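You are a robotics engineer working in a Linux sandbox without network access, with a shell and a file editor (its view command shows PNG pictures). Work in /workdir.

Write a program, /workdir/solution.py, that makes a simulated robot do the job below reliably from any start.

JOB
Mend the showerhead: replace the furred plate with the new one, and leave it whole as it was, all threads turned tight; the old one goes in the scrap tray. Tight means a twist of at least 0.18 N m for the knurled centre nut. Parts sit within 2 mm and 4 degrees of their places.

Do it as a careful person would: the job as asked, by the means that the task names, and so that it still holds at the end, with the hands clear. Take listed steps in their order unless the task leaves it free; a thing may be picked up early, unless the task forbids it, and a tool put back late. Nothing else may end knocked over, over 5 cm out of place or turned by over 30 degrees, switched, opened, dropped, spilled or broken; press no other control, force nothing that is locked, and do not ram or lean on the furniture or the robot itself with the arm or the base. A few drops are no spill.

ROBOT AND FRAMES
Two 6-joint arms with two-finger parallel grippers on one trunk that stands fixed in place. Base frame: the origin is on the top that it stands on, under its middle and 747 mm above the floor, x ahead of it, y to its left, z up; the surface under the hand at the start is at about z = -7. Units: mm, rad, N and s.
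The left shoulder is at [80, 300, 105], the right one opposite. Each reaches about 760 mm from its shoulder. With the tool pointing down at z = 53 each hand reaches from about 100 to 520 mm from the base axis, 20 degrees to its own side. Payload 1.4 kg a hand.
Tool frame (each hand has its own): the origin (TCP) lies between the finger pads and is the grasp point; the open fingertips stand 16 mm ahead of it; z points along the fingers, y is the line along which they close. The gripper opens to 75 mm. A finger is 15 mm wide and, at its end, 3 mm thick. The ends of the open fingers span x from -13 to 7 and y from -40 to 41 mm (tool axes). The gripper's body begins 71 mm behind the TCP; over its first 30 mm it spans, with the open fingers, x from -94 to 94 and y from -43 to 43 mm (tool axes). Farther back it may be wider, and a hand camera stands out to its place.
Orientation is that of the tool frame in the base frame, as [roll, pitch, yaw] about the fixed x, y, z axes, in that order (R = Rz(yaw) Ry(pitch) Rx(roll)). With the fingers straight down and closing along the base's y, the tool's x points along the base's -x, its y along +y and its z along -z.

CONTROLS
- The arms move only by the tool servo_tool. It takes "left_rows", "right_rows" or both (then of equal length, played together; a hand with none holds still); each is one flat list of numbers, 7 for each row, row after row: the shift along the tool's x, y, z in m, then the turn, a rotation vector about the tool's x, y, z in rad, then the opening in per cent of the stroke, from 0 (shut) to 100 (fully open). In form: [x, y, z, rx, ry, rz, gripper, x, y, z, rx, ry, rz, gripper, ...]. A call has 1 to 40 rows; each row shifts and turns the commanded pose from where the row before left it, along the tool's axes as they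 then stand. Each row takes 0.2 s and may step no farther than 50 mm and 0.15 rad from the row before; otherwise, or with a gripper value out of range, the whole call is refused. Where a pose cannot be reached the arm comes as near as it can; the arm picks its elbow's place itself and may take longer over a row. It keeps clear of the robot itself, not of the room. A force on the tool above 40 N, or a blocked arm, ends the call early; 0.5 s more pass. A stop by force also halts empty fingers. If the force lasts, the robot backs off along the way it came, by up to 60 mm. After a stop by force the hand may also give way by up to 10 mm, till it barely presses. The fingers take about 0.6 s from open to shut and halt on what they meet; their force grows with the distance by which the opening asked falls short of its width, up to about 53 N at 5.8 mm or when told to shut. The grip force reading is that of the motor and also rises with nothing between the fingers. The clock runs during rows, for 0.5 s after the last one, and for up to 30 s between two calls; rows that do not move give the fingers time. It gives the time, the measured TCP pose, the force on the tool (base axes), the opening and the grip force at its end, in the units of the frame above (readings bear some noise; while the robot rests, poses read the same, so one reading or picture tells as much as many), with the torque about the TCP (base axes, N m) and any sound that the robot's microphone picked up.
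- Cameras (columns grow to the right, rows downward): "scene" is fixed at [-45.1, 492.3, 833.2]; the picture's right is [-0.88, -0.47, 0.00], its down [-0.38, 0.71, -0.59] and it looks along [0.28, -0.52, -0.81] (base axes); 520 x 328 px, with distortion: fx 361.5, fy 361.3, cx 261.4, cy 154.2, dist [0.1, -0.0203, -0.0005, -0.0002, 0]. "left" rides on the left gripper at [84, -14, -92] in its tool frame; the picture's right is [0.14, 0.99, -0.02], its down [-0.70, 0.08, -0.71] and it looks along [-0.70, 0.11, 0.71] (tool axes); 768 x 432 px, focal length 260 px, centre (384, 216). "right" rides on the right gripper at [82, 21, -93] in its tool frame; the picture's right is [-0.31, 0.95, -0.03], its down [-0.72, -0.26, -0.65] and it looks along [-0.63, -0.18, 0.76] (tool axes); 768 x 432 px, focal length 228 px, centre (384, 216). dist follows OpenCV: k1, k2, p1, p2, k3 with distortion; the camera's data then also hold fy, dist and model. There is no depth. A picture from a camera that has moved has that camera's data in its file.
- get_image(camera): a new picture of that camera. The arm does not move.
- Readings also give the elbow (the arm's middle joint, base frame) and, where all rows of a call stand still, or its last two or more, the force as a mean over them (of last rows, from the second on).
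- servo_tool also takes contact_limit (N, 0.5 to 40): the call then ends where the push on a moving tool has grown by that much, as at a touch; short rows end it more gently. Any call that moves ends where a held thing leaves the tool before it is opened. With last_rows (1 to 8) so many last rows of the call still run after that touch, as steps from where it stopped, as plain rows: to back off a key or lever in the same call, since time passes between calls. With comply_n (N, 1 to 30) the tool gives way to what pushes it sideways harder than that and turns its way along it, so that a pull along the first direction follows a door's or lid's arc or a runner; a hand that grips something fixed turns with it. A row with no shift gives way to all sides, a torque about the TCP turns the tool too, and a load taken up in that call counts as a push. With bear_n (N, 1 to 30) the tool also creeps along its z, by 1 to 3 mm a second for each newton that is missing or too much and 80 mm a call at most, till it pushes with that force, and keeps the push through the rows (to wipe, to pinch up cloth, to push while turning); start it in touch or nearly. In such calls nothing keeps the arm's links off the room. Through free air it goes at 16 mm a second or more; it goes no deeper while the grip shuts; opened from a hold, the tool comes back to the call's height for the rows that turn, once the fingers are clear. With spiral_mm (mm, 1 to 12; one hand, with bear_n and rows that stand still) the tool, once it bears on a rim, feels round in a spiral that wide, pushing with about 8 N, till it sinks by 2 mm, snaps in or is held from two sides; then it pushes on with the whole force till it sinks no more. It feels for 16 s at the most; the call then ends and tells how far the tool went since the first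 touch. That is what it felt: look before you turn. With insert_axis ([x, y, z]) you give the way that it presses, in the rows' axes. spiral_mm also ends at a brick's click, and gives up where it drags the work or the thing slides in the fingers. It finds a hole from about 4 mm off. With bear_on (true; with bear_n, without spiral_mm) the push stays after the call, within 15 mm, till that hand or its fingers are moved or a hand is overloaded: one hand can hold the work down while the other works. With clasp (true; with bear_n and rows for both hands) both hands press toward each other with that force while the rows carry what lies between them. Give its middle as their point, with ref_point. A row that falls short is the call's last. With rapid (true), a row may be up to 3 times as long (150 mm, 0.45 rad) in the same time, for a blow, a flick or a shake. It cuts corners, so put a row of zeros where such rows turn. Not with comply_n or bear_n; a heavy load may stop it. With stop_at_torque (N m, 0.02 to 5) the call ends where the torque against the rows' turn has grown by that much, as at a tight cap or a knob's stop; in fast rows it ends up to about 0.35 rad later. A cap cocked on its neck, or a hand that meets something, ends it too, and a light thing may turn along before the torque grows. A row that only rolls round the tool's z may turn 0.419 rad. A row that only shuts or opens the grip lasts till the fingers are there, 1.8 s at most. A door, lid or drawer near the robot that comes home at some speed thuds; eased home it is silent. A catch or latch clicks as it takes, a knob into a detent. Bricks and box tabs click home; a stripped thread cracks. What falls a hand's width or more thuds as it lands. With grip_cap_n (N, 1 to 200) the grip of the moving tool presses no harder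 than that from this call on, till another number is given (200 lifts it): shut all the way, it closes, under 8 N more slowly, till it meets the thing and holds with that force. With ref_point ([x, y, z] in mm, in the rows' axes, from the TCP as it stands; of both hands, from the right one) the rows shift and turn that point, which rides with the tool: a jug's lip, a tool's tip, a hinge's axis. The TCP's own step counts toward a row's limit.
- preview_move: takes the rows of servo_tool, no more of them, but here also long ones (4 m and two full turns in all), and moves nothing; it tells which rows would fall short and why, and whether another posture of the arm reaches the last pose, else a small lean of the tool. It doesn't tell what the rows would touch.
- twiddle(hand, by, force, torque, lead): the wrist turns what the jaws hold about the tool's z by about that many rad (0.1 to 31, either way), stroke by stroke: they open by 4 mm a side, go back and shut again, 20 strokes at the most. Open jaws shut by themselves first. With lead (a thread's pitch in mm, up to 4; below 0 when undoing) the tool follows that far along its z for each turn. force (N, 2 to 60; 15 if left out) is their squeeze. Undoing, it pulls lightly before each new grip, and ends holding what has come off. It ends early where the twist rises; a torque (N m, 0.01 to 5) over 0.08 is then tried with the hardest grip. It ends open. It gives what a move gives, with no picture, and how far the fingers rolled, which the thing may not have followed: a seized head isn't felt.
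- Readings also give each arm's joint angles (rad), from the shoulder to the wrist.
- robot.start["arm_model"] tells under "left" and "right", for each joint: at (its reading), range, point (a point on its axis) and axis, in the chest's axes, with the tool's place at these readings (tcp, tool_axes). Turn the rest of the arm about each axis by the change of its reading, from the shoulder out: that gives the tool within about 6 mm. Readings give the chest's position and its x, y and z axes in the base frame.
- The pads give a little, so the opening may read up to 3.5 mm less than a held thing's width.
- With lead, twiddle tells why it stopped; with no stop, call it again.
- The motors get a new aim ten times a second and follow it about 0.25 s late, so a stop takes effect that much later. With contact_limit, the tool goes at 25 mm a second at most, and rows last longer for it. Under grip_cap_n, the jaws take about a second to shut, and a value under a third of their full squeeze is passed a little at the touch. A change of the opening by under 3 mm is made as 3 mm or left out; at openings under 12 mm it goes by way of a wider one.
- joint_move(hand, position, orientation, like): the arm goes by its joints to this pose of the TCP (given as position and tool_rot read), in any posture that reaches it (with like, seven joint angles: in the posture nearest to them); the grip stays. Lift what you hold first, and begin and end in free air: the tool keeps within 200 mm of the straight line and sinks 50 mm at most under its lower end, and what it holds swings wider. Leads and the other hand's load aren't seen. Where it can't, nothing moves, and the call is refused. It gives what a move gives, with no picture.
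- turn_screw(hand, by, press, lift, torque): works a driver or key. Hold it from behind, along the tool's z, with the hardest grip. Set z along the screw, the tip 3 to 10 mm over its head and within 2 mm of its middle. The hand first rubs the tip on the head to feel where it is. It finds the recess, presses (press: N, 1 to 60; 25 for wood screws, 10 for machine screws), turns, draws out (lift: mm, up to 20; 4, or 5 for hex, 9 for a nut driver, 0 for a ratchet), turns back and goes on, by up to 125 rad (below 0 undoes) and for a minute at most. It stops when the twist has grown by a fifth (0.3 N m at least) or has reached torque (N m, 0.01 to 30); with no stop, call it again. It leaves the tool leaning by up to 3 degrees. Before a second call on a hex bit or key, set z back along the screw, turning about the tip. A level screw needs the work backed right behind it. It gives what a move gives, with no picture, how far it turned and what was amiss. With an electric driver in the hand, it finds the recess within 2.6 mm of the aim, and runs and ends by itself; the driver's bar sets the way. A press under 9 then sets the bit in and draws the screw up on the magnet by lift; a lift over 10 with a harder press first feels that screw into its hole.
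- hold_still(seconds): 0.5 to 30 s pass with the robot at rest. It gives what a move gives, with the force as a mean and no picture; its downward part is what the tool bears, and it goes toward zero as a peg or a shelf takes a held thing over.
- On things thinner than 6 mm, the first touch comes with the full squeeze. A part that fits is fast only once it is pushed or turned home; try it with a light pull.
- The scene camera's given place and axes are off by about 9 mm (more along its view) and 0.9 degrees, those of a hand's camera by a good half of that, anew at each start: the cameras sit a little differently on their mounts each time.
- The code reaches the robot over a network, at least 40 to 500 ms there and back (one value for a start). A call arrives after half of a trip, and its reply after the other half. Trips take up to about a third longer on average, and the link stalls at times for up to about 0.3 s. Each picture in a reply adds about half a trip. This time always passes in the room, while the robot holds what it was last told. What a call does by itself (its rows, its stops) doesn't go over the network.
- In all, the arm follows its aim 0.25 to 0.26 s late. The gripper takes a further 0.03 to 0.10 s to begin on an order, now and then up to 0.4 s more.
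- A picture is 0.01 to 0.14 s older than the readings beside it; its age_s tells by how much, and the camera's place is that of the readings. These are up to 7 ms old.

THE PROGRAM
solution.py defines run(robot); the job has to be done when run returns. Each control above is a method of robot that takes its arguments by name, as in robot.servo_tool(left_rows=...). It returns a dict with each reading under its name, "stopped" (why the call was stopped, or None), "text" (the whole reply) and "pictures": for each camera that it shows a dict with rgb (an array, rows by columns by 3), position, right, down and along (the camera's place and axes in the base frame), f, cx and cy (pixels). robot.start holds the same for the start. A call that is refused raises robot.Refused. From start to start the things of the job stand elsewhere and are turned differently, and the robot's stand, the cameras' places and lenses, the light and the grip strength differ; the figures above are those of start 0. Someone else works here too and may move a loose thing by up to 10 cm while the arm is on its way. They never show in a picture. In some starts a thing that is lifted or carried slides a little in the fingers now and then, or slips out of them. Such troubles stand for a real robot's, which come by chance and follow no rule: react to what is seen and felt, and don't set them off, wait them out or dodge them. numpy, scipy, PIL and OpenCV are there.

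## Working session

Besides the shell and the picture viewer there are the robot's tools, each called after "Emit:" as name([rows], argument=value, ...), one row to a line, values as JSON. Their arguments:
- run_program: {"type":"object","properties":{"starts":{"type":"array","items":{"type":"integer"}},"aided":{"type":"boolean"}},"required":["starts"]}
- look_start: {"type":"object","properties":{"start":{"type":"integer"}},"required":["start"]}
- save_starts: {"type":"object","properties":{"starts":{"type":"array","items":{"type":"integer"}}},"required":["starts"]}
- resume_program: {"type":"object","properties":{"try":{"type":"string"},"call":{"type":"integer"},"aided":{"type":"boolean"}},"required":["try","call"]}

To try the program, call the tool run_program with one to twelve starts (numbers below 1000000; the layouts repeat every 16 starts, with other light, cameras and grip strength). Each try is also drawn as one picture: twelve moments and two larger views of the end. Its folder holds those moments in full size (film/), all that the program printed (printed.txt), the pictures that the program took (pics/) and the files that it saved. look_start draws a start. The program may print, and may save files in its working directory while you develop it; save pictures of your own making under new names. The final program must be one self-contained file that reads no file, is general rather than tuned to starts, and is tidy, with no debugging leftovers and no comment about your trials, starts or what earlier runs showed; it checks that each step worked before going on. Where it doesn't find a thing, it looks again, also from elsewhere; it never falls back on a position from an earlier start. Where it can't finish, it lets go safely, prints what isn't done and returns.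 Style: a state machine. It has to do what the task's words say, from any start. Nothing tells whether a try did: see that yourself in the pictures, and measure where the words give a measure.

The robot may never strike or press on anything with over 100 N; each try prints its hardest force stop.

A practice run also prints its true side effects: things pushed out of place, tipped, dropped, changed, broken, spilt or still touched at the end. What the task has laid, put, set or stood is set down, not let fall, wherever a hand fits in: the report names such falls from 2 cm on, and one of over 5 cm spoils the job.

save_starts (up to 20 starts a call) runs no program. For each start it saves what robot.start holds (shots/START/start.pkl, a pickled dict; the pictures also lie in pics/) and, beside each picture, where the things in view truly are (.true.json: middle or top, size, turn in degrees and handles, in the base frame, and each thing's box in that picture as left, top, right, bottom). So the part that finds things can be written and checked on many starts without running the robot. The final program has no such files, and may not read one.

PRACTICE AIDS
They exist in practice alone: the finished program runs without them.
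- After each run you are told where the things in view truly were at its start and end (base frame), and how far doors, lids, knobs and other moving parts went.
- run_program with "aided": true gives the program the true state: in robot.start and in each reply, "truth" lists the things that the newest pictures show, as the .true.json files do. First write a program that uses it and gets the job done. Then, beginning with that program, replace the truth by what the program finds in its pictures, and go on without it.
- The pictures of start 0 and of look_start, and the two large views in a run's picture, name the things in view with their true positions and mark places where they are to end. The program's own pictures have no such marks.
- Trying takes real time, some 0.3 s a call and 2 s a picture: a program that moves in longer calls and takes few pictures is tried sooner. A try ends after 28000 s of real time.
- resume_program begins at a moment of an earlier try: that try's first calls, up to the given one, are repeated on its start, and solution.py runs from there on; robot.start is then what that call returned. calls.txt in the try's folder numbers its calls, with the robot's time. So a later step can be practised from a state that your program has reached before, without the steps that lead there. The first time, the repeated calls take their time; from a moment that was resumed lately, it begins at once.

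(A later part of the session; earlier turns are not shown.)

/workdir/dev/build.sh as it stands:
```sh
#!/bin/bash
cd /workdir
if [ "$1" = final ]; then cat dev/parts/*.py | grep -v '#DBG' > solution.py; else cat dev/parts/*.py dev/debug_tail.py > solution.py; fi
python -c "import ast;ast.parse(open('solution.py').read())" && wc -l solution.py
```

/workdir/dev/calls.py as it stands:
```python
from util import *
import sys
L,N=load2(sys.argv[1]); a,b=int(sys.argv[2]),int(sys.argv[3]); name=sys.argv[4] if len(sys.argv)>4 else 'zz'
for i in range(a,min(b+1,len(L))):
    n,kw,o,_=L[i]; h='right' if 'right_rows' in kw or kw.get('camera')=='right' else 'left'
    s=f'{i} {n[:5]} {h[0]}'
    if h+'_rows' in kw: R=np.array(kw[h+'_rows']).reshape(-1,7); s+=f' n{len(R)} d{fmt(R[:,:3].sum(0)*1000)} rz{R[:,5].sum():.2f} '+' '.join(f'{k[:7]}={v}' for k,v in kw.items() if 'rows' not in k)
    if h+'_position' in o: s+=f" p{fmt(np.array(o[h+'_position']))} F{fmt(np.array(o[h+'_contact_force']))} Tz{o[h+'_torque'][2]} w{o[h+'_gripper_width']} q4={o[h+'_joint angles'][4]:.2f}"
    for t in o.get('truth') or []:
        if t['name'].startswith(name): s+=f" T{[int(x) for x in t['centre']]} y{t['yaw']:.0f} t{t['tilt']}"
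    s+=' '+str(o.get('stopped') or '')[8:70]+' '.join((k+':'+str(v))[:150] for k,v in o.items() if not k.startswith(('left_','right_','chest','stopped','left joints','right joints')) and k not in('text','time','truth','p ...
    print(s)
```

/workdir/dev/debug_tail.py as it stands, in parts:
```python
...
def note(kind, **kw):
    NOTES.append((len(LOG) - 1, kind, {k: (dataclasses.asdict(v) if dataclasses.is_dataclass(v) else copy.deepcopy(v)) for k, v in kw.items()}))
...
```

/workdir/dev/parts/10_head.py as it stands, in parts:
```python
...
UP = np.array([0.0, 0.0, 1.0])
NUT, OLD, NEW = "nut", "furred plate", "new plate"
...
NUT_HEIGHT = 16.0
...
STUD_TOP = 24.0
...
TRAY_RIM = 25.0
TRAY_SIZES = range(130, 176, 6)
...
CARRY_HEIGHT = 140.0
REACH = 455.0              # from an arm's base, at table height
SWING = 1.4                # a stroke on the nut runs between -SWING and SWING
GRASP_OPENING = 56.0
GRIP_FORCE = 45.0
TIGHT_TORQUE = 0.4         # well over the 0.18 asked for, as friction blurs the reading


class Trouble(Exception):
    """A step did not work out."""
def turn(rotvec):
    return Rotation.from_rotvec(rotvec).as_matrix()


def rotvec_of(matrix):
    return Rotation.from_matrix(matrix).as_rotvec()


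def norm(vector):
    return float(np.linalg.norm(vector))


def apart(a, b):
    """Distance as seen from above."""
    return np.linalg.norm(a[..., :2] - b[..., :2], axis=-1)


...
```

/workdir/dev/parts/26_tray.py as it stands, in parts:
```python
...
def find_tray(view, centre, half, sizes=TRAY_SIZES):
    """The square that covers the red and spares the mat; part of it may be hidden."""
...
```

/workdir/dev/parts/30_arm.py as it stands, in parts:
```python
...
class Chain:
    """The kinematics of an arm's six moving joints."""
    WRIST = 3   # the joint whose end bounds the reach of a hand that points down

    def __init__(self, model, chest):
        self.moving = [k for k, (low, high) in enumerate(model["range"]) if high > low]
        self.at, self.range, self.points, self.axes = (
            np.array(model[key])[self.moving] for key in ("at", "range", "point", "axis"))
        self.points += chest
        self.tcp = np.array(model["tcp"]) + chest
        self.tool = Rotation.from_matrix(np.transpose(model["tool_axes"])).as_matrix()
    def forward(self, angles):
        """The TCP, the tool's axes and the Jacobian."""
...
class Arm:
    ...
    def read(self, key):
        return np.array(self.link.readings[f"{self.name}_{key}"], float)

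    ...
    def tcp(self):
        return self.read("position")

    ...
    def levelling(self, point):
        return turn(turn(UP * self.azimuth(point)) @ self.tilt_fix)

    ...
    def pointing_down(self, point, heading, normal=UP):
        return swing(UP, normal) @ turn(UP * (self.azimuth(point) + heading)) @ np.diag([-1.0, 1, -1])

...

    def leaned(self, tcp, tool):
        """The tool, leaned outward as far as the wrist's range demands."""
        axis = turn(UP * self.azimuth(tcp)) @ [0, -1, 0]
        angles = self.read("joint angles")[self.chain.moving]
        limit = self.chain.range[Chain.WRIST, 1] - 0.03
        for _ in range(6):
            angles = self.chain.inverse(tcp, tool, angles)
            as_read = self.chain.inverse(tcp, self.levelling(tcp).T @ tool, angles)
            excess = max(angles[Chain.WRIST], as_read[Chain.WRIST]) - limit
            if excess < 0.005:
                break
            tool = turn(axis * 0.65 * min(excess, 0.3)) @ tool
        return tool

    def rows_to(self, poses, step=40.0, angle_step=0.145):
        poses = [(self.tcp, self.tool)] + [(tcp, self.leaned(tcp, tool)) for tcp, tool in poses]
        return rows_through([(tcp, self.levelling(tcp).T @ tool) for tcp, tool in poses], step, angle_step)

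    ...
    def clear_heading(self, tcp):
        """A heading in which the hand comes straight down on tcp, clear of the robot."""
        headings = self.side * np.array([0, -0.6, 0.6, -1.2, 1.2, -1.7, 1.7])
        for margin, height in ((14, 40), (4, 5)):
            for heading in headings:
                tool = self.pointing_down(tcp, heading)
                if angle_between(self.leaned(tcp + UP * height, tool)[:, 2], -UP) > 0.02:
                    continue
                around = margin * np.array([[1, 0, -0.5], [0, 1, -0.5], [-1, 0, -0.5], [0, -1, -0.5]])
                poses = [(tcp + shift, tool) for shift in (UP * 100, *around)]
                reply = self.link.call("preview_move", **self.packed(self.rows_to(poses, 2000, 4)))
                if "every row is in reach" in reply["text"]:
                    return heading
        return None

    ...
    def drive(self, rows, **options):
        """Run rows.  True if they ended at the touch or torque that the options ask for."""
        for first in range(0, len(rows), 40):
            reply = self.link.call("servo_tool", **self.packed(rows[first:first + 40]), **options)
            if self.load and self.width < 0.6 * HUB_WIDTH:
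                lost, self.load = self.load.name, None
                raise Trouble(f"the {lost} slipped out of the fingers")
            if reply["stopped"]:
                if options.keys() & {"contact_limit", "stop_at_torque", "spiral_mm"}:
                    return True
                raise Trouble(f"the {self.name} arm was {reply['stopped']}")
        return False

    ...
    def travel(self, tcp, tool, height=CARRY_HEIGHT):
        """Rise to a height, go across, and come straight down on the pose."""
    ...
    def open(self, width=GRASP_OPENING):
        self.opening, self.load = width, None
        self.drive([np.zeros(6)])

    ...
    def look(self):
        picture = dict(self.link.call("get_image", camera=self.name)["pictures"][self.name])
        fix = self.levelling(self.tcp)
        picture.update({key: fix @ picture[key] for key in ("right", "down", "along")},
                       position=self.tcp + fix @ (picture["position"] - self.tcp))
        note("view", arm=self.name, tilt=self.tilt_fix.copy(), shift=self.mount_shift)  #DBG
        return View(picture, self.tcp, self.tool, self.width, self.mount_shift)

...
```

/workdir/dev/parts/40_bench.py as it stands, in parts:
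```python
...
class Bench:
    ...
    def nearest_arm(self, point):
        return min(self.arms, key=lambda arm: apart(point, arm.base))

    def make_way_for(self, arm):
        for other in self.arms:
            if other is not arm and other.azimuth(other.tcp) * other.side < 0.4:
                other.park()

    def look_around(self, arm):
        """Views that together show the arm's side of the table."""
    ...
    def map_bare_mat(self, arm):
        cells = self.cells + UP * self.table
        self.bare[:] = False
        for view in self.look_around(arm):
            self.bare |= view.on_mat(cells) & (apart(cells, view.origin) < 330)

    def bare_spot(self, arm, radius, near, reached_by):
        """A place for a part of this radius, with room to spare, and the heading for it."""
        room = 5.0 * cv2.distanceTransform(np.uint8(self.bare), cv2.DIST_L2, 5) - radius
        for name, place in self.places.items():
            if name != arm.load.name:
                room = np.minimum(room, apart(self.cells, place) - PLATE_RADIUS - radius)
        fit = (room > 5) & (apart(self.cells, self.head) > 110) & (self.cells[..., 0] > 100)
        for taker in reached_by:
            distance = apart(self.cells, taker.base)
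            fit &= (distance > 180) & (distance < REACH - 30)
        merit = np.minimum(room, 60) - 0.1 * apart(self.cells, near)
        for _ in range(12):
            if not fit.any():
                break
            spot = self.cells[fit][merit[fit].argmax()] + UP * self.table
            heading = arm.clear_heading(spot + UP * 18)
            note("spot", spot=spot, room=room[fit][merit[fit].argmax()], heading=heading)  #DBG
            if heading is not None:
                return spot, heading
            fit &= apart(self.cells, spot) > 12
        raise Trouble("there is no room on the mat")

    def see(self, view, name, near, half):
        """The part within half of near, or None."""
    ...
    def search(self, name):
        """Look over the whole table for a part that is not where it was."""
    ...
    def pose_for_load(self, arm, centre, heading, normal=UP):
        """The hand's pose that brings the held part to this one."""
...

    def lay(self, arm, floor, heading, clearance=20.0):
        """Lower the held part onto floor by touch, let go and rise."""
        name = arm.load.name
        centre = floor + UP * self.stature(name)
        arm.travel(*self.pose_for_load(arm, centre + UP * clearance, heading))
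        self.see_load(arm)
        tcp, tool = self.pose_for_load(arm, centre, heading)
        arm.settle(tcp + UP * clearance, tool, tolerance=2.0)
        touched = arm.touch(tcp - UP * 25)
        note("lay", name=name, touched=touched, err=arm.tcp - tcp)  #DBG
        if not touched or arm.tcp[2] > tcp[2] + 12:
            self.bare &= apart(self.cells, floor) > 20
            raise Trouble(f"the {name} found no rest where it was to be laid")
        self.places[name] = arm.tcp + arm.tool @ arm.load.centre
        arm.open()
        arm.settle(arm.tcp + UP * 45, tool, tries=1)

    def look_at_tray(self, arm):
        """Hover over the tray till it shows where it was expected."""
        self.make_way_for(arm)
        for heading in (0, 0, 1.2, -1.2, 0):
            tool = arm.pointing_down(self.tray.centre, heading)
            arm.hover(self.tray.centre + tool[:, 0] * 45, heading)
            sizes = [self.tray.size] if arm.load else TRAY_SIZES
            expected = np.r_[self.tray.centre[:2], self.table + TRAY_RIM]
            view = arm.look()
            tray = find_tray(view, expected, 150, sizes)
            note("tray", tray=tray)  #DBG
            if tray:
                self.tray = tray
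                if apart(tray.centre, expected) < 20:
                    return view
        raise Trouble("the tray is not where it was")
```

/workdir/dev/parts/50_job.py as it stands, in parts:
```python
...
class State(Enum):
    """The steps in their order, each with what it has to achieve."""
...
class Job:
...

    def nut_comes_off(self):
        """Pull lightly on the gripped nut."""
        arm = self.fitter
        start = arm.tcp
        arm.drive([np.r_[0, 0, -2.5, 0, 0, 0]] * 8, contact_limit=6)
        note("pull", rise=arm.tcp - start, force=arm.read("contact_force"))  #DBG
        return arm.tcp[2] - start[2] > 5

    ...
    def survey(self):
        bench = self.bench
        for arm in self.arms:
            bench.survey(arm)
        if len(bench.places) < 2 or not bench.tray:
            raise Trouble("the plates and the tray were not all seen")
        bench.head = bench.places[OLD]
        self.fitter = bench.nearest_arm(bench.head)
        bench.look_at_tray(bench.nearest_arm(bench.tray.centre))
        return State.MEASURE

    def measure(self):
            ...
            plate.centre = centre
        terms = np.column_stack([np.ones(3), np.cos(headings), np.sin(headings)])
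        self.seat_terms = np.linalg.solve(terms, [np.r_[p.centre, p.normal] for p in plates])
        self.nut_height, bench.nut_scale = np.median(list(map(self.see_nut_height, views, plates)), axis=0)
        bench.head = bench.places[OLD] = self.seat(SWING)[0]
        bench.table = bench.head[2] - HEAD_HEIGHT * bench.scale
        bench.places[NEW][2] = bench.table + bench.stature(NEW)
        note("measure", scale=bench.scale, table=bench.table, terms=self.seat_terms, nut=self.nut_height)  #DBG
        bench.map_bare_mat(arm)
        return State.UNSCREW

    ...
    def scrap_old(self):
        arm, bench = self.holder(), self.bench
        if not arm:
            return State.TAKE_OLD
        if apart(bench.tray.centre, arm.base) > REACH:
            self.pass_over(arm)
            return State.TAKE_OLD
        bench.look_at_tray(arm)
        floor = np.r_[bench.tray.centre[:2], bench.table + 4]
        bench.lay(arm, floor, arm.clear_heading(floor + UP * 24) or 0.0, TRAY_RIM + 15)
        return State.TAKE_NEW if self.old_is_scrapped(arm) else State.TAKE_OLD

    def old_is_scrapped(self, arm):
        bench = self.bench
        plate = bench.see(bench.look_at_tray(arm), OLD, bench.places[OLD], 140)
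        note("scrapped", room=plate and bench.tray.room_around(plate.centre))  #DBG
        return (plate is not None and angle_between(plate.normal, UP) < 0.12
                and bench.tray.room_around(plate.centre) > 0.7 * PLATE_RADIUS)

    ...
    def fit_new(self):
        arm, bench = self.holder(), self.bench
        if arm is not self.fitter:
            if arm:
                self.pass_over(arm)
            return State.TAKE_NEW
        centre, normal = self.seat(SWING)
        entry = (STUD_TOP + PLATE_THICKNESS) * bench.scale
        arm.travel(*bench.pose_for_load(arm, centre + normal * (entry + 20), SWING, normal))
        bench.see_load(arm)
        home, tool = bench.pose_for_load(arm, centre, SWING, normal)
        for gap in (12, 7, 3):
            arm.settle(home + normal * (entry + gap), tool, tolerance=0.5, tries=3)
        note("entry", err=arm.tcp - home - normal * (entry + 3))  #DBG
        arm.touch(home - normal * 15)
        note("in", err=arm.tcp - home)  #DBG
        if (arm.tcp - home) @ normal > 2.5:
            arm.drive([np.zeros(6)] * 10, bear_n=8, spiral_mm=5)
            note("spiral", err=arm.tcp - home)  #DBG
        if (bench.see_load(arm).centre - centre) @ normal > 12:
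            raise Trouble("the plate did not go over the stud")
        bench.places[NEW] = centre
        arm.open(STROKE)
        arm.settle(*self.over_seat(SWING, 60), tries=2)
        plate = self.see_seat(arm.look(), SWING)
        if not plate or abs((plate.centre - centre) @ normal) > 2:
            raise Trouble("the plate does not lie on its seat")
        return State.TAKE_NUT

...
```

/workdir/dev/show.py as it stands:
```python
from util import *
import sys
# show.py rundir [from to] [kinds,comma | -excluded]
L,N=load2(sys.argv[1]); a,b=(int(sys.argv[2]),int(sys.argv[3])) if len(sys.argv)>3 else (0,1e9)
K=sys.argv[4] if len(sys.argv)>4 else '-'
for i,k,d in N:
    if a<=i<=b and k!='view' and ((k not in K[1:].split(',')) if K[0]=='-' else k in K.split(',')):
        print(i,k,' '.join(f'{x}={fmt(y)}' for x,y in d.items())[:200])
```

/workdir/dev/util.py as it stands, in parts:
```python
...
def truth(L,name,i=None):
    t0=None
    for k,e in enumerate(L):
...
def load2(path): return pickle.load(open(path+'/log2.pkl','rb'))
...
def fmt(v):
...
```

View /workdir/dev/m1.png

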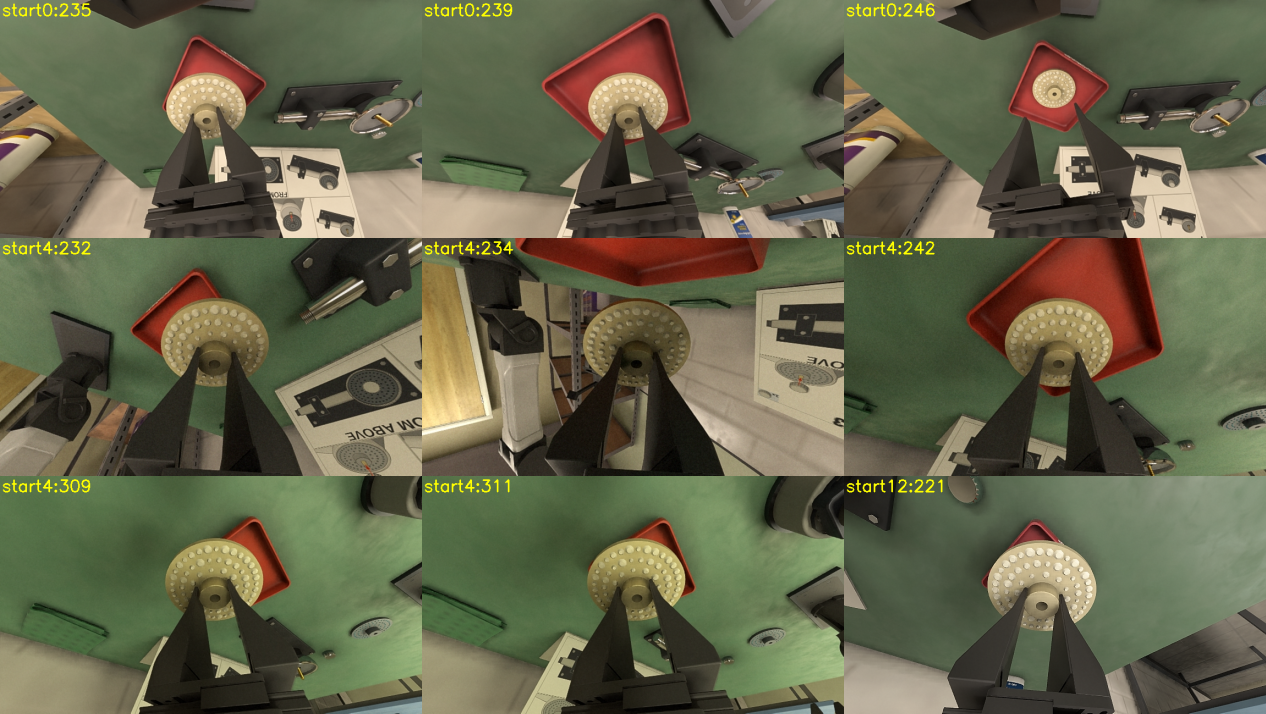

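```bash
cd /workdir; head -12 runs/013_start4/calls.txt | cut -c1-100
```

```text
1 2.3 s servo_tool
2 5.0 s servo_tool
3 7.4 s servo_tool
4 10.2 s servo_tool
5 12.1 s servo_tool
6 13.1 s servo_tool
7 13.3 s get_image
8 19.0 s servo_tool
9 19.3 s get_image
10 21.2 s servo_tool
11 22.1 s servo_tool
12 22.4 s get_image
```

```bash
cd /workdir; python dev/calls.py runs/013_start4 227 239 fur; python - <<'E'
import sys; sys.path.insert(0,'dev')
from util import *
L,N=load2('runs/013_start4')
for i in(231,233,235,238):
    o=L[i][2]; print(i,o.get('left_joint angles'),o.get('left_tool_rot'),o['time'])
print(np.array(L[233][1]['left_rows']).reshape(-1,7)[:,:6]*[1e3,1e3,1e3,1,1,1])
E
```

```text
227 servo l n1 d[0.10 0.87 0.55] rz0.00  p[401.5 214.2 81.1] F[0.2 -0.2 1.4] Tz-0.03 w55.6 q4=1.07 T[398, 218, 59] y-105 t0 
228 servo l n2 d[0.00 0.00 0.00] rz0.00 grip_ca=45.0 p[401.5 214.0 81.0] F[0.20 0.00 0.80] Tz-0.03 w26.8 q4=1.07 T[398, 218, 59] y-105 t0 
229 get_i l T[398, 218, 59] y-105 t0 
230 servo l n12 d[-0.5 -3.8 -44.1] rz-0.00  p[399.7 214.2 118.0] F[-1.1 1.0 -2.3] Tz0.0 w26.8 q4=1.24 T[396, 218, 96] y-104 t1 
231 servo l n28 d[149.7 -213.8 -19.9] rz2.32  p[214.9 -57.6 143.4] F[0.2 2.6 -1.0] Tz0.03 w25.9 q4=1.35 T[234, -40, 119] y129 t4 
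232 get_i l T[234, -40, 119] y129 t4 
233 servo l n13 d[-19.2 -25.8 12.1] rz0.06  p[201.6 -91.4 132.2] F[1.1 -2.6 0.2] Tz0.05 w25.9 q4=-0.36 T[229, -95, 96] y140 t64 
234 get_i l T[229, -95, 96] y140 t64 
235 servo l n27 d[-67.2 -106.6 123.1] rz-1.12  p[201.8 -238.2 146.3] F[-1.5 6.4 -2.1] Tz-0.03 w25.9 q4=1.30 T[212, -219, 110] y177 t22 left hand out of reach, approached as far as the arm can:row 24 (row 24: the arm can't take that pose from this posture; short by 19.0 mm and 0.105 ra
236 get_i l T[212, -221, 115] y177 t23 
237 servo l n40 d[77.4 74.2 -38.7] rz1.99  p[201.0 -233.4 151.5] F[-1.5 3.5 -1.5] Tz0.0 w25.9 q4=1.33 T[212, -214, 116] y175 t22 left hand out of reach, approached as far as the arm can:row 3 (row 3: the arm can't take that pose from this posture; short by 3.0 mm and 0.052 rad)
238 servo l n1 d[0.00 0.00 0.00] rz-0.00  p[200.9 -233.4 151.5] F[-0.9 2.0 -0.5] Tz0.01 w25.9 q4=1.33 T[212, -214, 116] y175 t22 
239 get_i l T[212, -214, 116] y175 t22 
231 [1.164, 0.487, 0.0, 1.127, 1.351, 1.578, 0.005] [3.135, 0.176, 1.983] 474.2
233 [1.223, -0.159, 0.0, 2.428, -0.358, 1.567, -0.005] [3.133, 1.23, 1.904] 478.1
235 [1.243, 0.972, 0.0, 0.368, 1.297, 1.543, 0.913] [-2.714, 0.28, 2.867] 484.4
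238 [1.244, 0.976, 0.0, 0.333, 1.33, 1.546, 0.874] [-2.728, 0.297, 2.829] 487.5
[[ -0.     0.     0.     0.    -0.     0.  ]
 [  0.     0.     0.     0.     0.     0.  ]
 [-11.08 -13.21   3.61   0.01  -0.03   0.03]
 [ -1.43  -1.6    0.5    0.    -0.13   0.  ]
 [ -1.35  -1.59   0.69   0.    -0.13   0.  ]
 [ -1.25  -1.59   0.87   0.    -0.13   0.  ]
 [ -1.13  -1.58   1.03   0.    -0.13   0.  ]
 [ -0.99  -1.57   1.18   0.    -0.13   0.  ]
 [ -0.83  -1.57   1.3    0.    -0.13   0.  ]
 [ -0.66  -1.56   1.41   0.    -0.13   0.  ]
 [ -0.47  -1.55   1.49   0.    -0.13   0.  ]
 [  0.     0.     0.     0.     0.     0.  ]
 [  0.     0.    -0.     0.     0.     0.  ]]
```

```bash
cd /workdir; cat > dev/ed.py <<'E'
import re
def sub(f,a,b):
    p='/workdir/dev/parts/'+f; s=open(p).read(); assert s.count(a)==1,(f,s.count(a),a[:60]); open(p,'w').write(s.replace(a,b))
def method(f,name,text,indent='    '):
    """replace def name(...) up to the next def/comment/class at the same or lower indent"""
    p='/workdir/dev/parts/'+f; s=open(p).read()
    m=re.search(r'^'+indent+r'def '+name+r'\(.*?\n(?=\n+(?:'+indent+r')?\S|\n*\Z)',s,re.S|re.M); assert m,name
    open(p,'w').write(s[:m.start()]+text.lstrip('\n')+s[m.end():] if text else s[:m.start()]+s[m.end()+1:])
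E
cd dev; python - <<'E'
from ed import *
A='30_arm.py'
sub(A,"    WRIST = 3   # the joint whose end bounds the reach of a hand that points down","    ELBOW, WRIST = 2, 3   # the joints that bound the reach of a hand that points down")
method(A,'inverse','''
    def overreach(self, tcp, tool, angles):
        """By how much the pose overstrains wrist or elbow, solved from the given angles."""
        weights = np.repeat([1.0, 200.0], 3)
        for _ in range(20):
            at, frame, jacobian = self.forward(angles)
            miss = weights * np.r_[tcp - at, rotvec_of(tool @ frame.T)]
            if norm(miss) < 0.1:
                return max(angles[self.WRIST] + 0.03 - self.range[self.WRIST, 1],
                           0.3 * (0.6 - angles[self.ELBOW]))
            jacobian *= weights[:, None]
            change = np.linalg.solve(jacobian.T @ jacobian + np.eye(6), jacobian.T @ miss)
            angles = angles + change * min(1.0, 0.4 / abs(change).max())
        return np.inf
''')
method(A,'leaned','''
    def leaned(self, tcp, tool):
        """The tool, leaned outward as far as the arm's reach demands."""
        chain, azimuth = self.chain, self.azimuth(tcp)
        guess = chain.at.copy()
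        guess[0] += (azimuth - self.azimuth(chain.tcp)) * chain.axes[0, 2]
        guess[-1] += self.heading(tcp, tool) * chain.axes[-1, 2]
        for _ in range(10):
            excess = max(chain.overreach(tcp, frame, guess)
                         for frame in (tool, self.levelling(tcp).T @ tool))
            if excess < 0.005:
                break
            tool = turn(turn(UP * azimuth) @ [0, -0.6 * min(excess, 0.15), 0]) @ tool
        return tool
''')
sub(A,"for margin, height in ((14, 40), (4, 5)):","for margin, height in ((25, 40), (12, 20), (4, 5)):")
sub(A,"around = margin * np.array([[1, 0, -0.5], [0, 1, -0.5], [-1, 0, -0.5], [0, -1, -0.5]])","around = margin * np.array([[1, 0, -0.3], [0, 1, -0.3], [-1, 0, -0.3], [0, -1, -0.3]])")
sub(A,'{"contact_limit", "stop_at_torque", "spiral_mm"}','{"stop_at_torque", "spiral_mm"}')
method(A,'touch','''
    def touch(self, tcp, steer=True):
        """Go up or down toward tcp in steps till something holds the hand back.  False if nothing does."""
        tool, way = self.tool, np.sign(tcp[2] - self.tcp[2])
        for _ in range(60):
            before = self.tcp
            if (tcp[2] - before[2]) * way < 1:
                return False
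            sideways = np.clip(0.6 * (tcp - before)[:2], -1, 1) * steer
            self.drive(self.rows_to([(before + np.r_[sideways, 4 * way], tool if steer else self.tool)]))
            if -self.read("contact_force")[2] * way > CONTACT_FORCE and abs(self.tcp[2] - before[2]) < 2:
                break
        self.drive(self.rows_to([(self.tcp - UP * 5 * way, self.tool)]))
        return True
''')
sub('10_head.py',"GRIP_FORCE = 45.0\n","GRIP_FORCE = 45.0\nCONTACT_FORCE = 7.0        # more than the joints' friction shows in a vertical move\n")
sub('10_head.py',"REACH = 455.0 ","REACH = 440.0 ")
B='40_bench.py'
sub(B,"REACH - 30","REACH - 25")
method(B,'look_at_tray','''
    def look_at_tray(self, arm):
        """Come down over the tray till it shows where it was expected: the view and heading."""
        self.make_way_for(arm)
        for _ in range(4):
            expected = np.r_[self.tray.centre[:2], self.table + TRAY_RIM]
            heading = arm.clear_heading(expected) or 0.0
            arm.travel(expected + UP * 50, arm.pointing_down(expected, heading))
            view = arm.look()
            tray = find_tray(view, expected, 130, [self.tray.size] if arm.load else TRAY_SIZES)
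            note("tray", tray=tray)  #DBG
            self.tray = tray or self.search_tray(arm)
            if tray and apart(tray.centre, expected) < 20:
                return view, heading
        raise Trouble("the tray does not stay in its place")

    def search_tray(self, arm):
        for view in self.look_around(arm):
            tray = find_tray(view, np.r_[view.tcp[:2], self.table + TRAY_RIM], 250, [self.tray.size])
            if tray and tray.quality > 0.5:
                return tray
        raise Trouble("the tray is nowhere to be seen")
''')
sub(B,'''        arm.travel(*self.pose_for_load(arm, centre + UP * clearance, heading))
''','''        if apart(arm.tcp, floor) > 35:
            arm.travel(*self.pose_for_load(arm, centre + UP * clearance, heading))
''')
J='50_job.py'
method(J,'nut_comes_off','''
    def nut_comes_off(self):
        """Pull lightly on the gripped nut, once it is near the top of the stud."""
        if self.nut_height < (STUD_TOP + NUT_HEIGHT - 5) * self.bench.scale:
            return False
        return not self.fitter.touch(self.fitter.tcp + UP * 7, steer=False)
''')
sub(J,'''        bench.look_at_tray(arm)
        floor = np.r_[bench.tray.centre[:2], bench.table + 4]
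        bench.lay(arm, floor, arm.clear_heading(floor + UP * 24) or 0.0, TRAY_RIM + 15)
''','''        heading = bench.look_at_tray(arm)[1]
        bench.lay(arm, np.r_[bench.tray.centre[:2], bench.table + 4], heading, TRAY_RIM + 8)
''')
sub(J,"bench.see(bench.look_at_tray(arm), OLD","bench.see(bench.look_at_tray(arm)[0], OLD")
sub(J,"        bench.look_at_tray(bench.nearest_arm(bench.tray.centre))\n        return State.MEASURE","        return State.MEASURE")
sub(J,'''        bench.map_bare_mat(arm)
''','''        bench.look_at_tray(bench.nearest_arm(bench.tray.centre))
        bench.map_bare_mat(arm)
''')
sub(J,'''        arm.touch(home - normal * 15)
        note("in",''','''        if not arm.touch(home + normal * (entry - 4)):
            arm.touch(home - normal * 15, steer=False)
        note("in",''')
E
cat > summ.py <<'E'
from util import *
import sys,glob
for d in sorted(glob.glob(f'runs/{sys.argv[1]}_*'),key=lambda d:int(d.split('start')[1])):
    L,N=load2(d); g=lambda k:[x for i,t,x in N if t==k]
    t=truth(L,'furred plate'); s=f"{d[14:]}: s {t['size'][0]/90 if t else 0:.3f}"
    for m in g('measure'): s+=f"/{m['scale']:.3f} tab {m['table']:.0f}"
    W=[x['width'] for x in g('grip') if x['name']=='nut']; s+=f" wn {np.mean(W[:14]):.2f} hub "+fmt([x['width'] for x in g('grip') if x['name']!='nut'])
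    s+=' lay '+fmt([x['err'][2].round() for x in g('lay')])
    for k in('taught','in','spiral','on','started'): s+=''.join(f" {k[:3]}"+fmt(list(x.values())[0]) for x in g(k))
    s+=' tq'+fmt([round(x['twist'],2) for x in g('tight')][-7:]); nh=g('nutheight')
    if nh: s+=f" nh {nh[1]['height']:.1f}>{nh[-1]['height']:.1f}"
    s+=' room'+fmt([round(x['room']) for x in g('spot')])
    print(s)
    prev=None
    for i,k,x in N:
        if k=='grip': prev=None
        if k=='load':
            l=x['load']
            if prev is not None and (np.linalg.norm(l['centre']-prev['centre'])>2 or np.linalg.norm(l['normal']-prev['normal'])>.05): print('    slide',i,fmt(prev),fmt(l))
            prev=l
        if k=='trouble': print('    TROUBLE',i,x['text'][:100])
    for i,e in enumerate(L):
        for k,v in e[2].items():
            if e[0]=='servo_tool' and ('out of reach' in k or 'sound' in k or 'heard' in k): print('    ',i,k[:30],str(v)[:110])
E
cd ..; dev/build.sh
```

```text
1191 solution.py
```

Emit:
run_program(starts=[1,2,3,5,6,7,9,10], aided=true)

```text
start 1: the program ran to its end; ended at 649 s after 403 calls; force stops 0; side effects: none; picture: runs/014_start1/film.png
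truly, at the start (base frame, mm): new plate middle [252.0, 413.0, 8.0], turned 167.0 degrees; knurled centre nut middle [290.0, 218.0, 83.0], turned -159.0 degrees; furred plate middle [290.0, 218.0, 64.0], turned -76.0 degrees; scrap tray top [393.0, -83.0, 2.0], turned -96.0 degrees; scrap tray middle [393.0, -83.0, 11.0], turned -96.0 degrees; cream cleaner middle [496.0, 795.0, 96.0], turned -105.0 degrees; polishing cloth middle [759.0, -240.0, 8.0], turned -82.0 degrees
truly, at the end (base frame, mm): new plate middle [290.0, 218.0, 64.0], turned -164.0 degrees; knurled centre nut middle [290.0, 218.0, 82.0], turned -57.0 degrees; furred plate middle [394.0, -95.0, 12.0], turned 122.0 degrees; scrap tray top [393.0, -83.0, 2.0], turned -96.0 degrees; scrap tray middle [393.0, -83.0, 11.0], turned -96.0 degrees
The showerhead is mended.

start 2: the program ran to its end; ended at 789 s after 489 calls; force stops 0; side effects: none; picture: runs/014_start2/film.png
truly, at the start (base frame, mm): new plate middle [307.0, 363.0, 2.0], turned -75.0 degrees; knurled centre nut middle [260.0, 147.0, 72.0], turned 144.0 degrees; furred plate middle [260.0, 147.0, 55.0], turned -89.0 degrees; scrap tray top [259.0, -210.0, -3.0], turned -70.0 degrees; scrap tray middle [259.0, -210.0, 5.0], turned -70.0 degrees; polishing cloth middle [606.0, -404.0, 3.0], turned -95.0 degrees; leaflet middle [497.0, -10.0, 118.0], turned -103.0 degrees; cream cleaner middle [633.0, 585.0, 88.0], turned -86.0 degrees
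truly, at the end (base frame, mm): new plate middle [261.0, 147.0, 55.0], turned -48.0 degrees; knurled centre nut middle [260.0, 147.0, 72.0], turned 17.0 degrees; furred plate middle [257.0, -212.0, 6.0], turned 93.0 degrees; scrap tray top [259.0, -210.0, -3.0], turned -70.0 degrees; scrap tray middle [259.0, -210.0, 5.0], turned -70.0 degrees; polishing cloth middle [606.0, -404.0, 3.0], turned -95.0 degrees; cream cleaner flip lid middle [633.0, 585.0, 188.0], turned to -0.0 degrees (shut 0.0, open 150.0)
truly, parts that move: cream cleaner flip lid turns from 0 (shut) to 150 (open) degrees: -0 at the start, -0 to -0 on the way, -0 at the end
Trouble while starting the nut on its thread: the thread did not catch.
Trouble while starting the nut on its thread: the thread did not catch.
The showerhead is mended.

start 3: the program ran to its end; ended at 716 s after 432 calls; force stops 0; side effects: none; picture: runs/014_start3/film.png
truly, at the start (base frame, mm): new plate middle [294.0, 317.0, 3.0], turned -78.0 degrees; knurled centre nut middle [272.0, 139.0, 78.0], turned 16.0 degrees; furred plate middle [272.0, 139.0, 59.0], turned -96.0 degrees; scrap tray top [287.0, -231.0, -3.0], turned -89.0 degrees; leaflet middle [512.0, 188.0, 126.0], turned -91.0 degrees; scrap tray middle [287.0, -231.0, 6.0], turned -89.0 degrees; polishing cloth middle [554.0, -451.0, 3.0], turned -102.0 degrees; cream cleaner middle [627.0, 580.0, 102.0], turned -34.0 degrees
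truly, at the end (base frame, mm): new plate middle [271.0, 139.0, 59.0], turned -37.0 degrees; knurled centre nut middle [272.0, 139.0, 76.0], turned 53.0 degrees; furred plate middle [286.0, -240.0, 7.0], turned 85.0 degrees; scrap tray top [287.0, -231.0, -3.0], turned -89.0 degrees; scrap tray middle [287.0, -231.0, 6.0], turned -89.0 degrees; polishing cloth middle [554.0, -451.0, 3.0], turned -102.0 degrees; leaflet middle [512.0, 188.0, 126.0], turned -91.0 degrees; cream cleaner middle [627.0, 580.0, 102.0], turned -34.0 degrees
truly, parts that move: cream cleaner flip lid turns from 0 (shut) to 150 (open) degrees: -0 at the start, -0 to -0 on the way, -0 at the end
The showerhead is mended.

start 5: the program ran to its end; ended at 840 s after 493 calls; force stops 0; side effects: none; picture: runs/014_start5/film.png
truly, at the start (base frame, mm): new plate middle [277.0, 281.0, 9.0], turned 68.0 degrees; knurled centre nut middle [351.0, 75.0, 81.0], turned -153.0 degrees; furred plate middle [351.0, 75.0, 62.0], turned -82.0 degrees; scrap tray top [345.0, -284.0, 4.0], turned -105.0 degrees; scrap tray middle [345.0, -284.0, 13.0], turned -105.0 degrees; leaflet middle [558.0, 146.0, 124.0], turned -85.0 degrees; polishing cloth middle [761.0, -432.0, 10.0], turned -88.0 degrees; cream cleaner middle [662.0, 641.0, 98.0], turned -86.0 degrees; cream cleaner flip lid middle [662.0, 641.0, 202.0], turned to -0.0 degrees (shut 0.0, open 150.0)
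truly, at the end (base frame, mm): new plate middle [351.0, 75.0, 62.0], turned 113.0 degrees; knurled centre nut middle [351.0, 75.0, 79.0], turned 12.0 degrees; furred plate middle [345.0, -287.0, 13.0], turned 112.0 degrees; scrap tray top [345.0, -284.0, 4.0], turned -105.0 degrees; scrap tray middle [345.0, -284.0, 13.0], turned -105.0 degrees; leaflet middle [558.0, 146.0, 124.0], turned -85.0 degrees
truly, parts that move: cream cleaner flip lid turns from 0 (shut) to 150 (open) degrees: -0 at the start, -0 to -0 on the way, -0 at the end
The showerhead is mended.

start 6: the program ran to its end; ended at 752 s after 445 calls; force stops 0; side effects: none; picture: runs/014_start6/film.png
truly, at the start (base frame, mm): new plate middle [299.0, 199.0, 2.0], turned 103.0 degrees; knurled centre nut middle [238.0, 51.0, 83.0], turned -53.0 degrees; furred plate middle [238.0, 51.0, 61.0], turned -87.0 degrees; scrap tray top [226.0, -292.0, -5.0], turned -98.0 degrees; leaflet middle [505.0, -125.0, 122.0], turned -90.0 degrees; scrap tray middle [226.0, -292.0, 3.0], turned -98.0 degrees; polishing cloth middle [606.0, -496.0, 1.0], turned -93.0 degrees; cream cleaner middle [549.0, 577.0, 87.0], turned -102.0 degrees; cream cleaner flip lid middle [548.0, 577.0, 189.0], turned to -0.0 degrees (shut 0.0, open 150.0)
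truly, at the end (base frame, mm): new plate middle [237.0, 50.0, 61.0], turned 151.0 degrees; knurled centre nut middle [238.0, 51.0, 80.0], turned -42.0 degrees; furred plate middle [219.0, -289.0, 5.0], turned 59.0 degrees; scrap tray top [226.0, -292.0, -5.0], turned -98.0 degrees; scrap tray middle [226.0, -292.0, 3.0], turned -98.0 degrees; cream cleaner flip lid middle [548.0, 577.0, 189.0], turned to -0.0 degrees (shut 0.0, open 150.0); cream cleaner middle [549.0, 577.0, 87.0], turned -102.0 degrees; leaflet middle [505.0, -125.0, 122.0], turned -90.0 degrees; polishing cloth middle [606.0, -496.0, 1.0], turned -93.0 degrees
truly, parts that move: cream cleaner flip lid turns from 0 (shut) to 150 (open) degrees: -0 at the start, -0 to -0 on the way, -0 at the end
The showerhead is mended.

start 7: the program ran to its end; ended at 797 s after 452 calls; force stops 0; side effects: none; picture: runs/014_start7/film.png
truly, at the start (base frame, mm): new plate middle [455.0, 245.0, 2.0], turned 50.0 degrees; knurled centre nut middle [375.0, 77.0, 79.0], turned 105.0 degrees; furred plate middle [375.0, 77.0, 60.0], turned -101.0 degrees; scrap tray middle [264.0, -308.0, 3.0], turned -122.0 degrees; leaflet middle [652.0, -137.0, 131.0], turned -104.0 degrees; polishing cloth middle [604.0, -539.0, 1.0], turned -107.0 degrees; cream cleaner middle [767.0, 459.0, 94.0], turned -106.0 degrees; cream cleaner flip lid middle [767.0, 459.0, 201.0], turned to -0.0 degrees (shut 0.0, open 150.0)
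truly, at the end (base frame, mm): new plate middle [374.0, 77.0, 60.0], turned -162.0 degrees; knurled centre nut middle [375.0, 77.0, 79.0], turned 2.0 degrees; furred plate middle [256.0, -308.0, 5.0], turned 81.0 degrees; scrap tray top [264.0, -308.0, -5.0], turned -122.0 degrees; scrap tray middle [264.0, -308.0, 3.0], turned -122.0 degrees; polishing cloth middle [604.0, -539.0, 1.0], turned -107.0 degrees
truly, parts that move: cream cleaner flip lid turns from 0 (shut) to 150 (open) degrees: -0 at the start, -0 to -0 on the way, -0 at the end
Trouble while taking the new plate: the new plate is not where it was.
The showerhead is mended.

start 9: the program ran to its end; ended at 572 s after 309 calls; force stops 0; side effects: none; picture: runs/014_start9/film.png
truly, at the start (base frame, mm): new plate middle [165.0, -6.0, 2.0], turned 7.0 degrees; knurled centre nut middle [299.0, 79.0, 83.0], turned -107.0 degrees; furred plate middle [299.0, 79.0, 62.0], turned -75.0 degrees; scrap tray top [340.0, -311.0, -4.0], turned -75.0 degrees; scrap tray middle [340.0, -311.0, 4.0], turned -75.0 degrees; leaflet middle [561.0, 42.0, 120.0], turned -69.0 degrees; cream cleaner middle [479.0, 594.0, 89.0], turned -41.0 degrees; polishing cloth middle [771.0, -382.0, 2.0], turned -81.0 degrees
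truly, at the end (base frame, mm): new plate middle [298.0, 80.0, 62.0], turned 116.0 degrees; furred plate middle [337.0, -314.0, 6.0], turned 94.0 degrees; scrap tray top [340.0, -311.0, -4.0], turned -75.0 degrees; scrap tray middle [340.0, -311.0, 4.0], turned -75.0 degrees; leaflet middle [561.0, 42.0, 120.0], turned -69.0 degrees
truly, parts that move: cream cleaner flip lid turns from 0 (shut) to 150 (open) degrees: -0 at the start, -0 to -0 on the way, -0 at the end
Trouble while laying the nut aside: the nut slipped out of the fingers.
Traceback (most recent call last):
  File "solution.py", line 1189, in run
    try: _run(Spy(robot))
         ~~~~^^^^^^^^^^^^
  File "solution.py", line 1170, in run
    Job(robot).run()
    ~~~~~~~~~~~~~~^^
  File "solution.py", line 857, in run
    state = getattr(self, state.name.lower())()
  File "solution.py", line 1103, in take_nut
    self.bench.take(self.fitter, NUT)
    ~~~~~~~~~~~~~~~^^^^^^^^^^^^^^^^^^
  File "solution.py", line 750, in take
    aim = Seen(name, self.places[name], UP)
                     ~~~~~~~~~~~^^^^^^
KeyError: 'nut'

start 10: the program ran to its end; ended at 582 s after 268 calls; force stops 0; side effects: none; picture: runs/014_start10/film.png
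truly, at the start (base frame, mm): new plate middle [149.0, 156.0, 4.0], turned -71.0 degrees; knurled centre nut middle [339.0, 22.0, 80.0], turned -115.0 degrees; furred plate middle [339.0, 22.0, 60.0], turned -93.0 degrees; scrap tray top [324.0, -347.0, -2.0], turned -118.0 degrees; scrap tray middle [324.0, -347.0, 6.0], turned -118.0 degrees; leaflet middle [574.0, 7.0, 136.0], turned -94.0 degrees; polishing cloth middle [652.0, -553.0, 4.0], turned -99.0 degrees; cream cleaner middle [708.0, 551.0, 99.0], turned -24.0 degrees
truly, at the end (base frame, mm): new plate middle [149.0, 156.0, 4.0], turned -71.0 degrees; knurled centre nut middle [339.0, 22.0, 80.0], turned -115.0 degrees; furred plate middle [339.0, 22.0, 60.0], turned -93.0 degrees; scrap tray top [324.0, -347.0, -2.0], turned -118.0 degrees; scrap tray middle [324.0, -347.0, 6.0], turned -118.0 degrees
Trouble while calibrating the hand cameras: the right camera does not show its fingertips.
Trouble while calibrating the hand cameras: the right camera does not show its fingertips.
Trouble while calibrating the hand cameras: the right camera does not show its fingertips.
Trouble while calibrating the hand cameras: the right camera does not show its fingertips.
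Trouble while calibrating the hand cameras: the right camera does not show its fingertips.
Trouble while calibrating the hand cameras: the right camera does not show its fingertips.
Not done: calibrating the hand cameras; finding the parts; measuring the showerhead; unscrewing the nut; laying the nut aside; taking the furred plate; laying the furred plate in the tray; taking the new plate; seating the new plate; taking the nut; starting the nut on its thread; tightening the nut; checking the finished work
```

```bash
cd /workdir; python dev/summ.py 014 2>&1 | grep -v "fingertips\|Warn\|ret = \|return _m"; python dev/show.py runs/014_start9 0 999 state
```

```text
1: s 1.011/1.007 tab 0 wn 32.83 hub (26.9 26.9 26.9) lay (-2 3 -2) tau[-0.83 -0.85 0.28] in[0.36 -0.47 0.06] on[0.04 -0.01 0.99] sta[4.4 2.7 -6.3] tq(0.21 0.34 0.44) nh 30.7>29.5 room(60 61)
2: s 0.944/0.923 tab -3 wn 30.51 hub (24.8 23.4 24.8) lay (-5 -1 -3) tau[-1.1 -1.5 -0.8] in[-0.3 -0.5 -2.6] on[-0.33 -0.10 0.92] on[0.20 -0.20 0.46] on[0.03 -0.32 0.43] sta[5.5 3.4 2.6] sta[6.1 2.6 2.6] sta[6.3 0.2 -1.4] tq(0.04 0.11 0.19 0.24 0.32 0.32 0.48) nh 30.4>28.6 room(61 46)
    slide 279 {new plate [2.5 -0.1 19.4] [-0.01 0.00 -1.00] 1} {new plate [2.3 0.9 23.5] [-0.01 0.00 -1.00] 1}
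    slide 323 {nut [-0.9 -0.5 1.6] [0.00 -0.00 -1.00] 1} {nut [0.1 -0.6 6.5] [-0.00 0.00 -1.00] 1}
    TROUBLE 344 the thread did not catch
    TROUBLE 366 the thread did not catch
3: s 0.989/1.014 tab -8 wn 32.33 hub (26.7 24.8 26.4) lay (2 2 0) tau[-0.8 1.4 -0.4] in[0.4 -0.6 7.8] spi[-1.0 0.2 1.1] on[0.4 -0.0 -4.6] sta[0.2 1.1 -7.5] tq(0.1 0.21 0.24 0.28 0.35 0.37 0.41) nh 30.9>29.9 room(63 42)
5: s 0.944/0.929 tab 5 wn 30.67 hub (24.9 23.5 23.8) lay (-7 -1 -5) tau[-2.0 -0.9 -0.1] in[-0.4 -0.2 -1.3] on[0.6 -0.3 -3.0] sta[5.4 0.6 -4.1] tq(0.07 0.07 0.11 0.16 0.3 0.33 0.44) nh 31.9>28.5 room(60 72)
6: s 1.067/1.048 tab -2 wn 34.89 hub (26.7 28.5 28.2) lay (-10 -3 -5) tau[-0.91 -0.78 -0.57] in[-0.1 -1.2 -1.5] on[0.3 0.4 -3.3] sta[6.2 -1.1 -2.9] tq(0.18 0.39 0.4) nh 32.1>30.6 room(60 33)
    slide 176 {furred plate [-0.3 -0.2 17.2] [0.00 -0.00 -1.00] 1} {furred plate [0.2 -0.2 25.5] [0.03 -0.01 -1.00] 1}
7: s 1.044/1.043 tab -6 wn 34.01 hub (27.8 27.8 26.5) lay (-5 -4 -4) tau[-1.8 -1.3 -0.4] in[-0.4 0.4 29.4] spi[-2.3 -1.0 -1.0] on[0.0 -0.7 -4.6] sta[-2.6 1.1 -8.0] tq(0.18 0.36 0.35 0.42) nh 29.9>29.8 room(60 63)
    TROUBLE 281 the new plate is not where it was
9: s 1.078/1.078 tab -8 wn 35.03 hub (27.5 28.7 28.7) lay (-1 -2) tau[-0.7 -1.8 0.1] in[-0.9 -0.6 31.6] spi[-1.4 -1.9 0.1] tq() nh 29.9>36.7 room(93 35)
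    TROUBLE 196 the nut slipped out of the fingers
10: s 1.000 wn nan hub () lay () tq() room()
0 state state=PREPARE
39 state state=SURVEY
64 state state=MEASURE
95 state state=UNSCREW
194 state state=LAY_NUT
196 state state=LAY_NUT
196 state state=TAKE_OLD
215 state state=SCRAP_OLD
229 state state=TAKE_OLD
247 state state=SCRAP_OLD
272 state state=TAKE_NEW
288 state state=FIT_NEW
309 state state=TAKE_NUT
```

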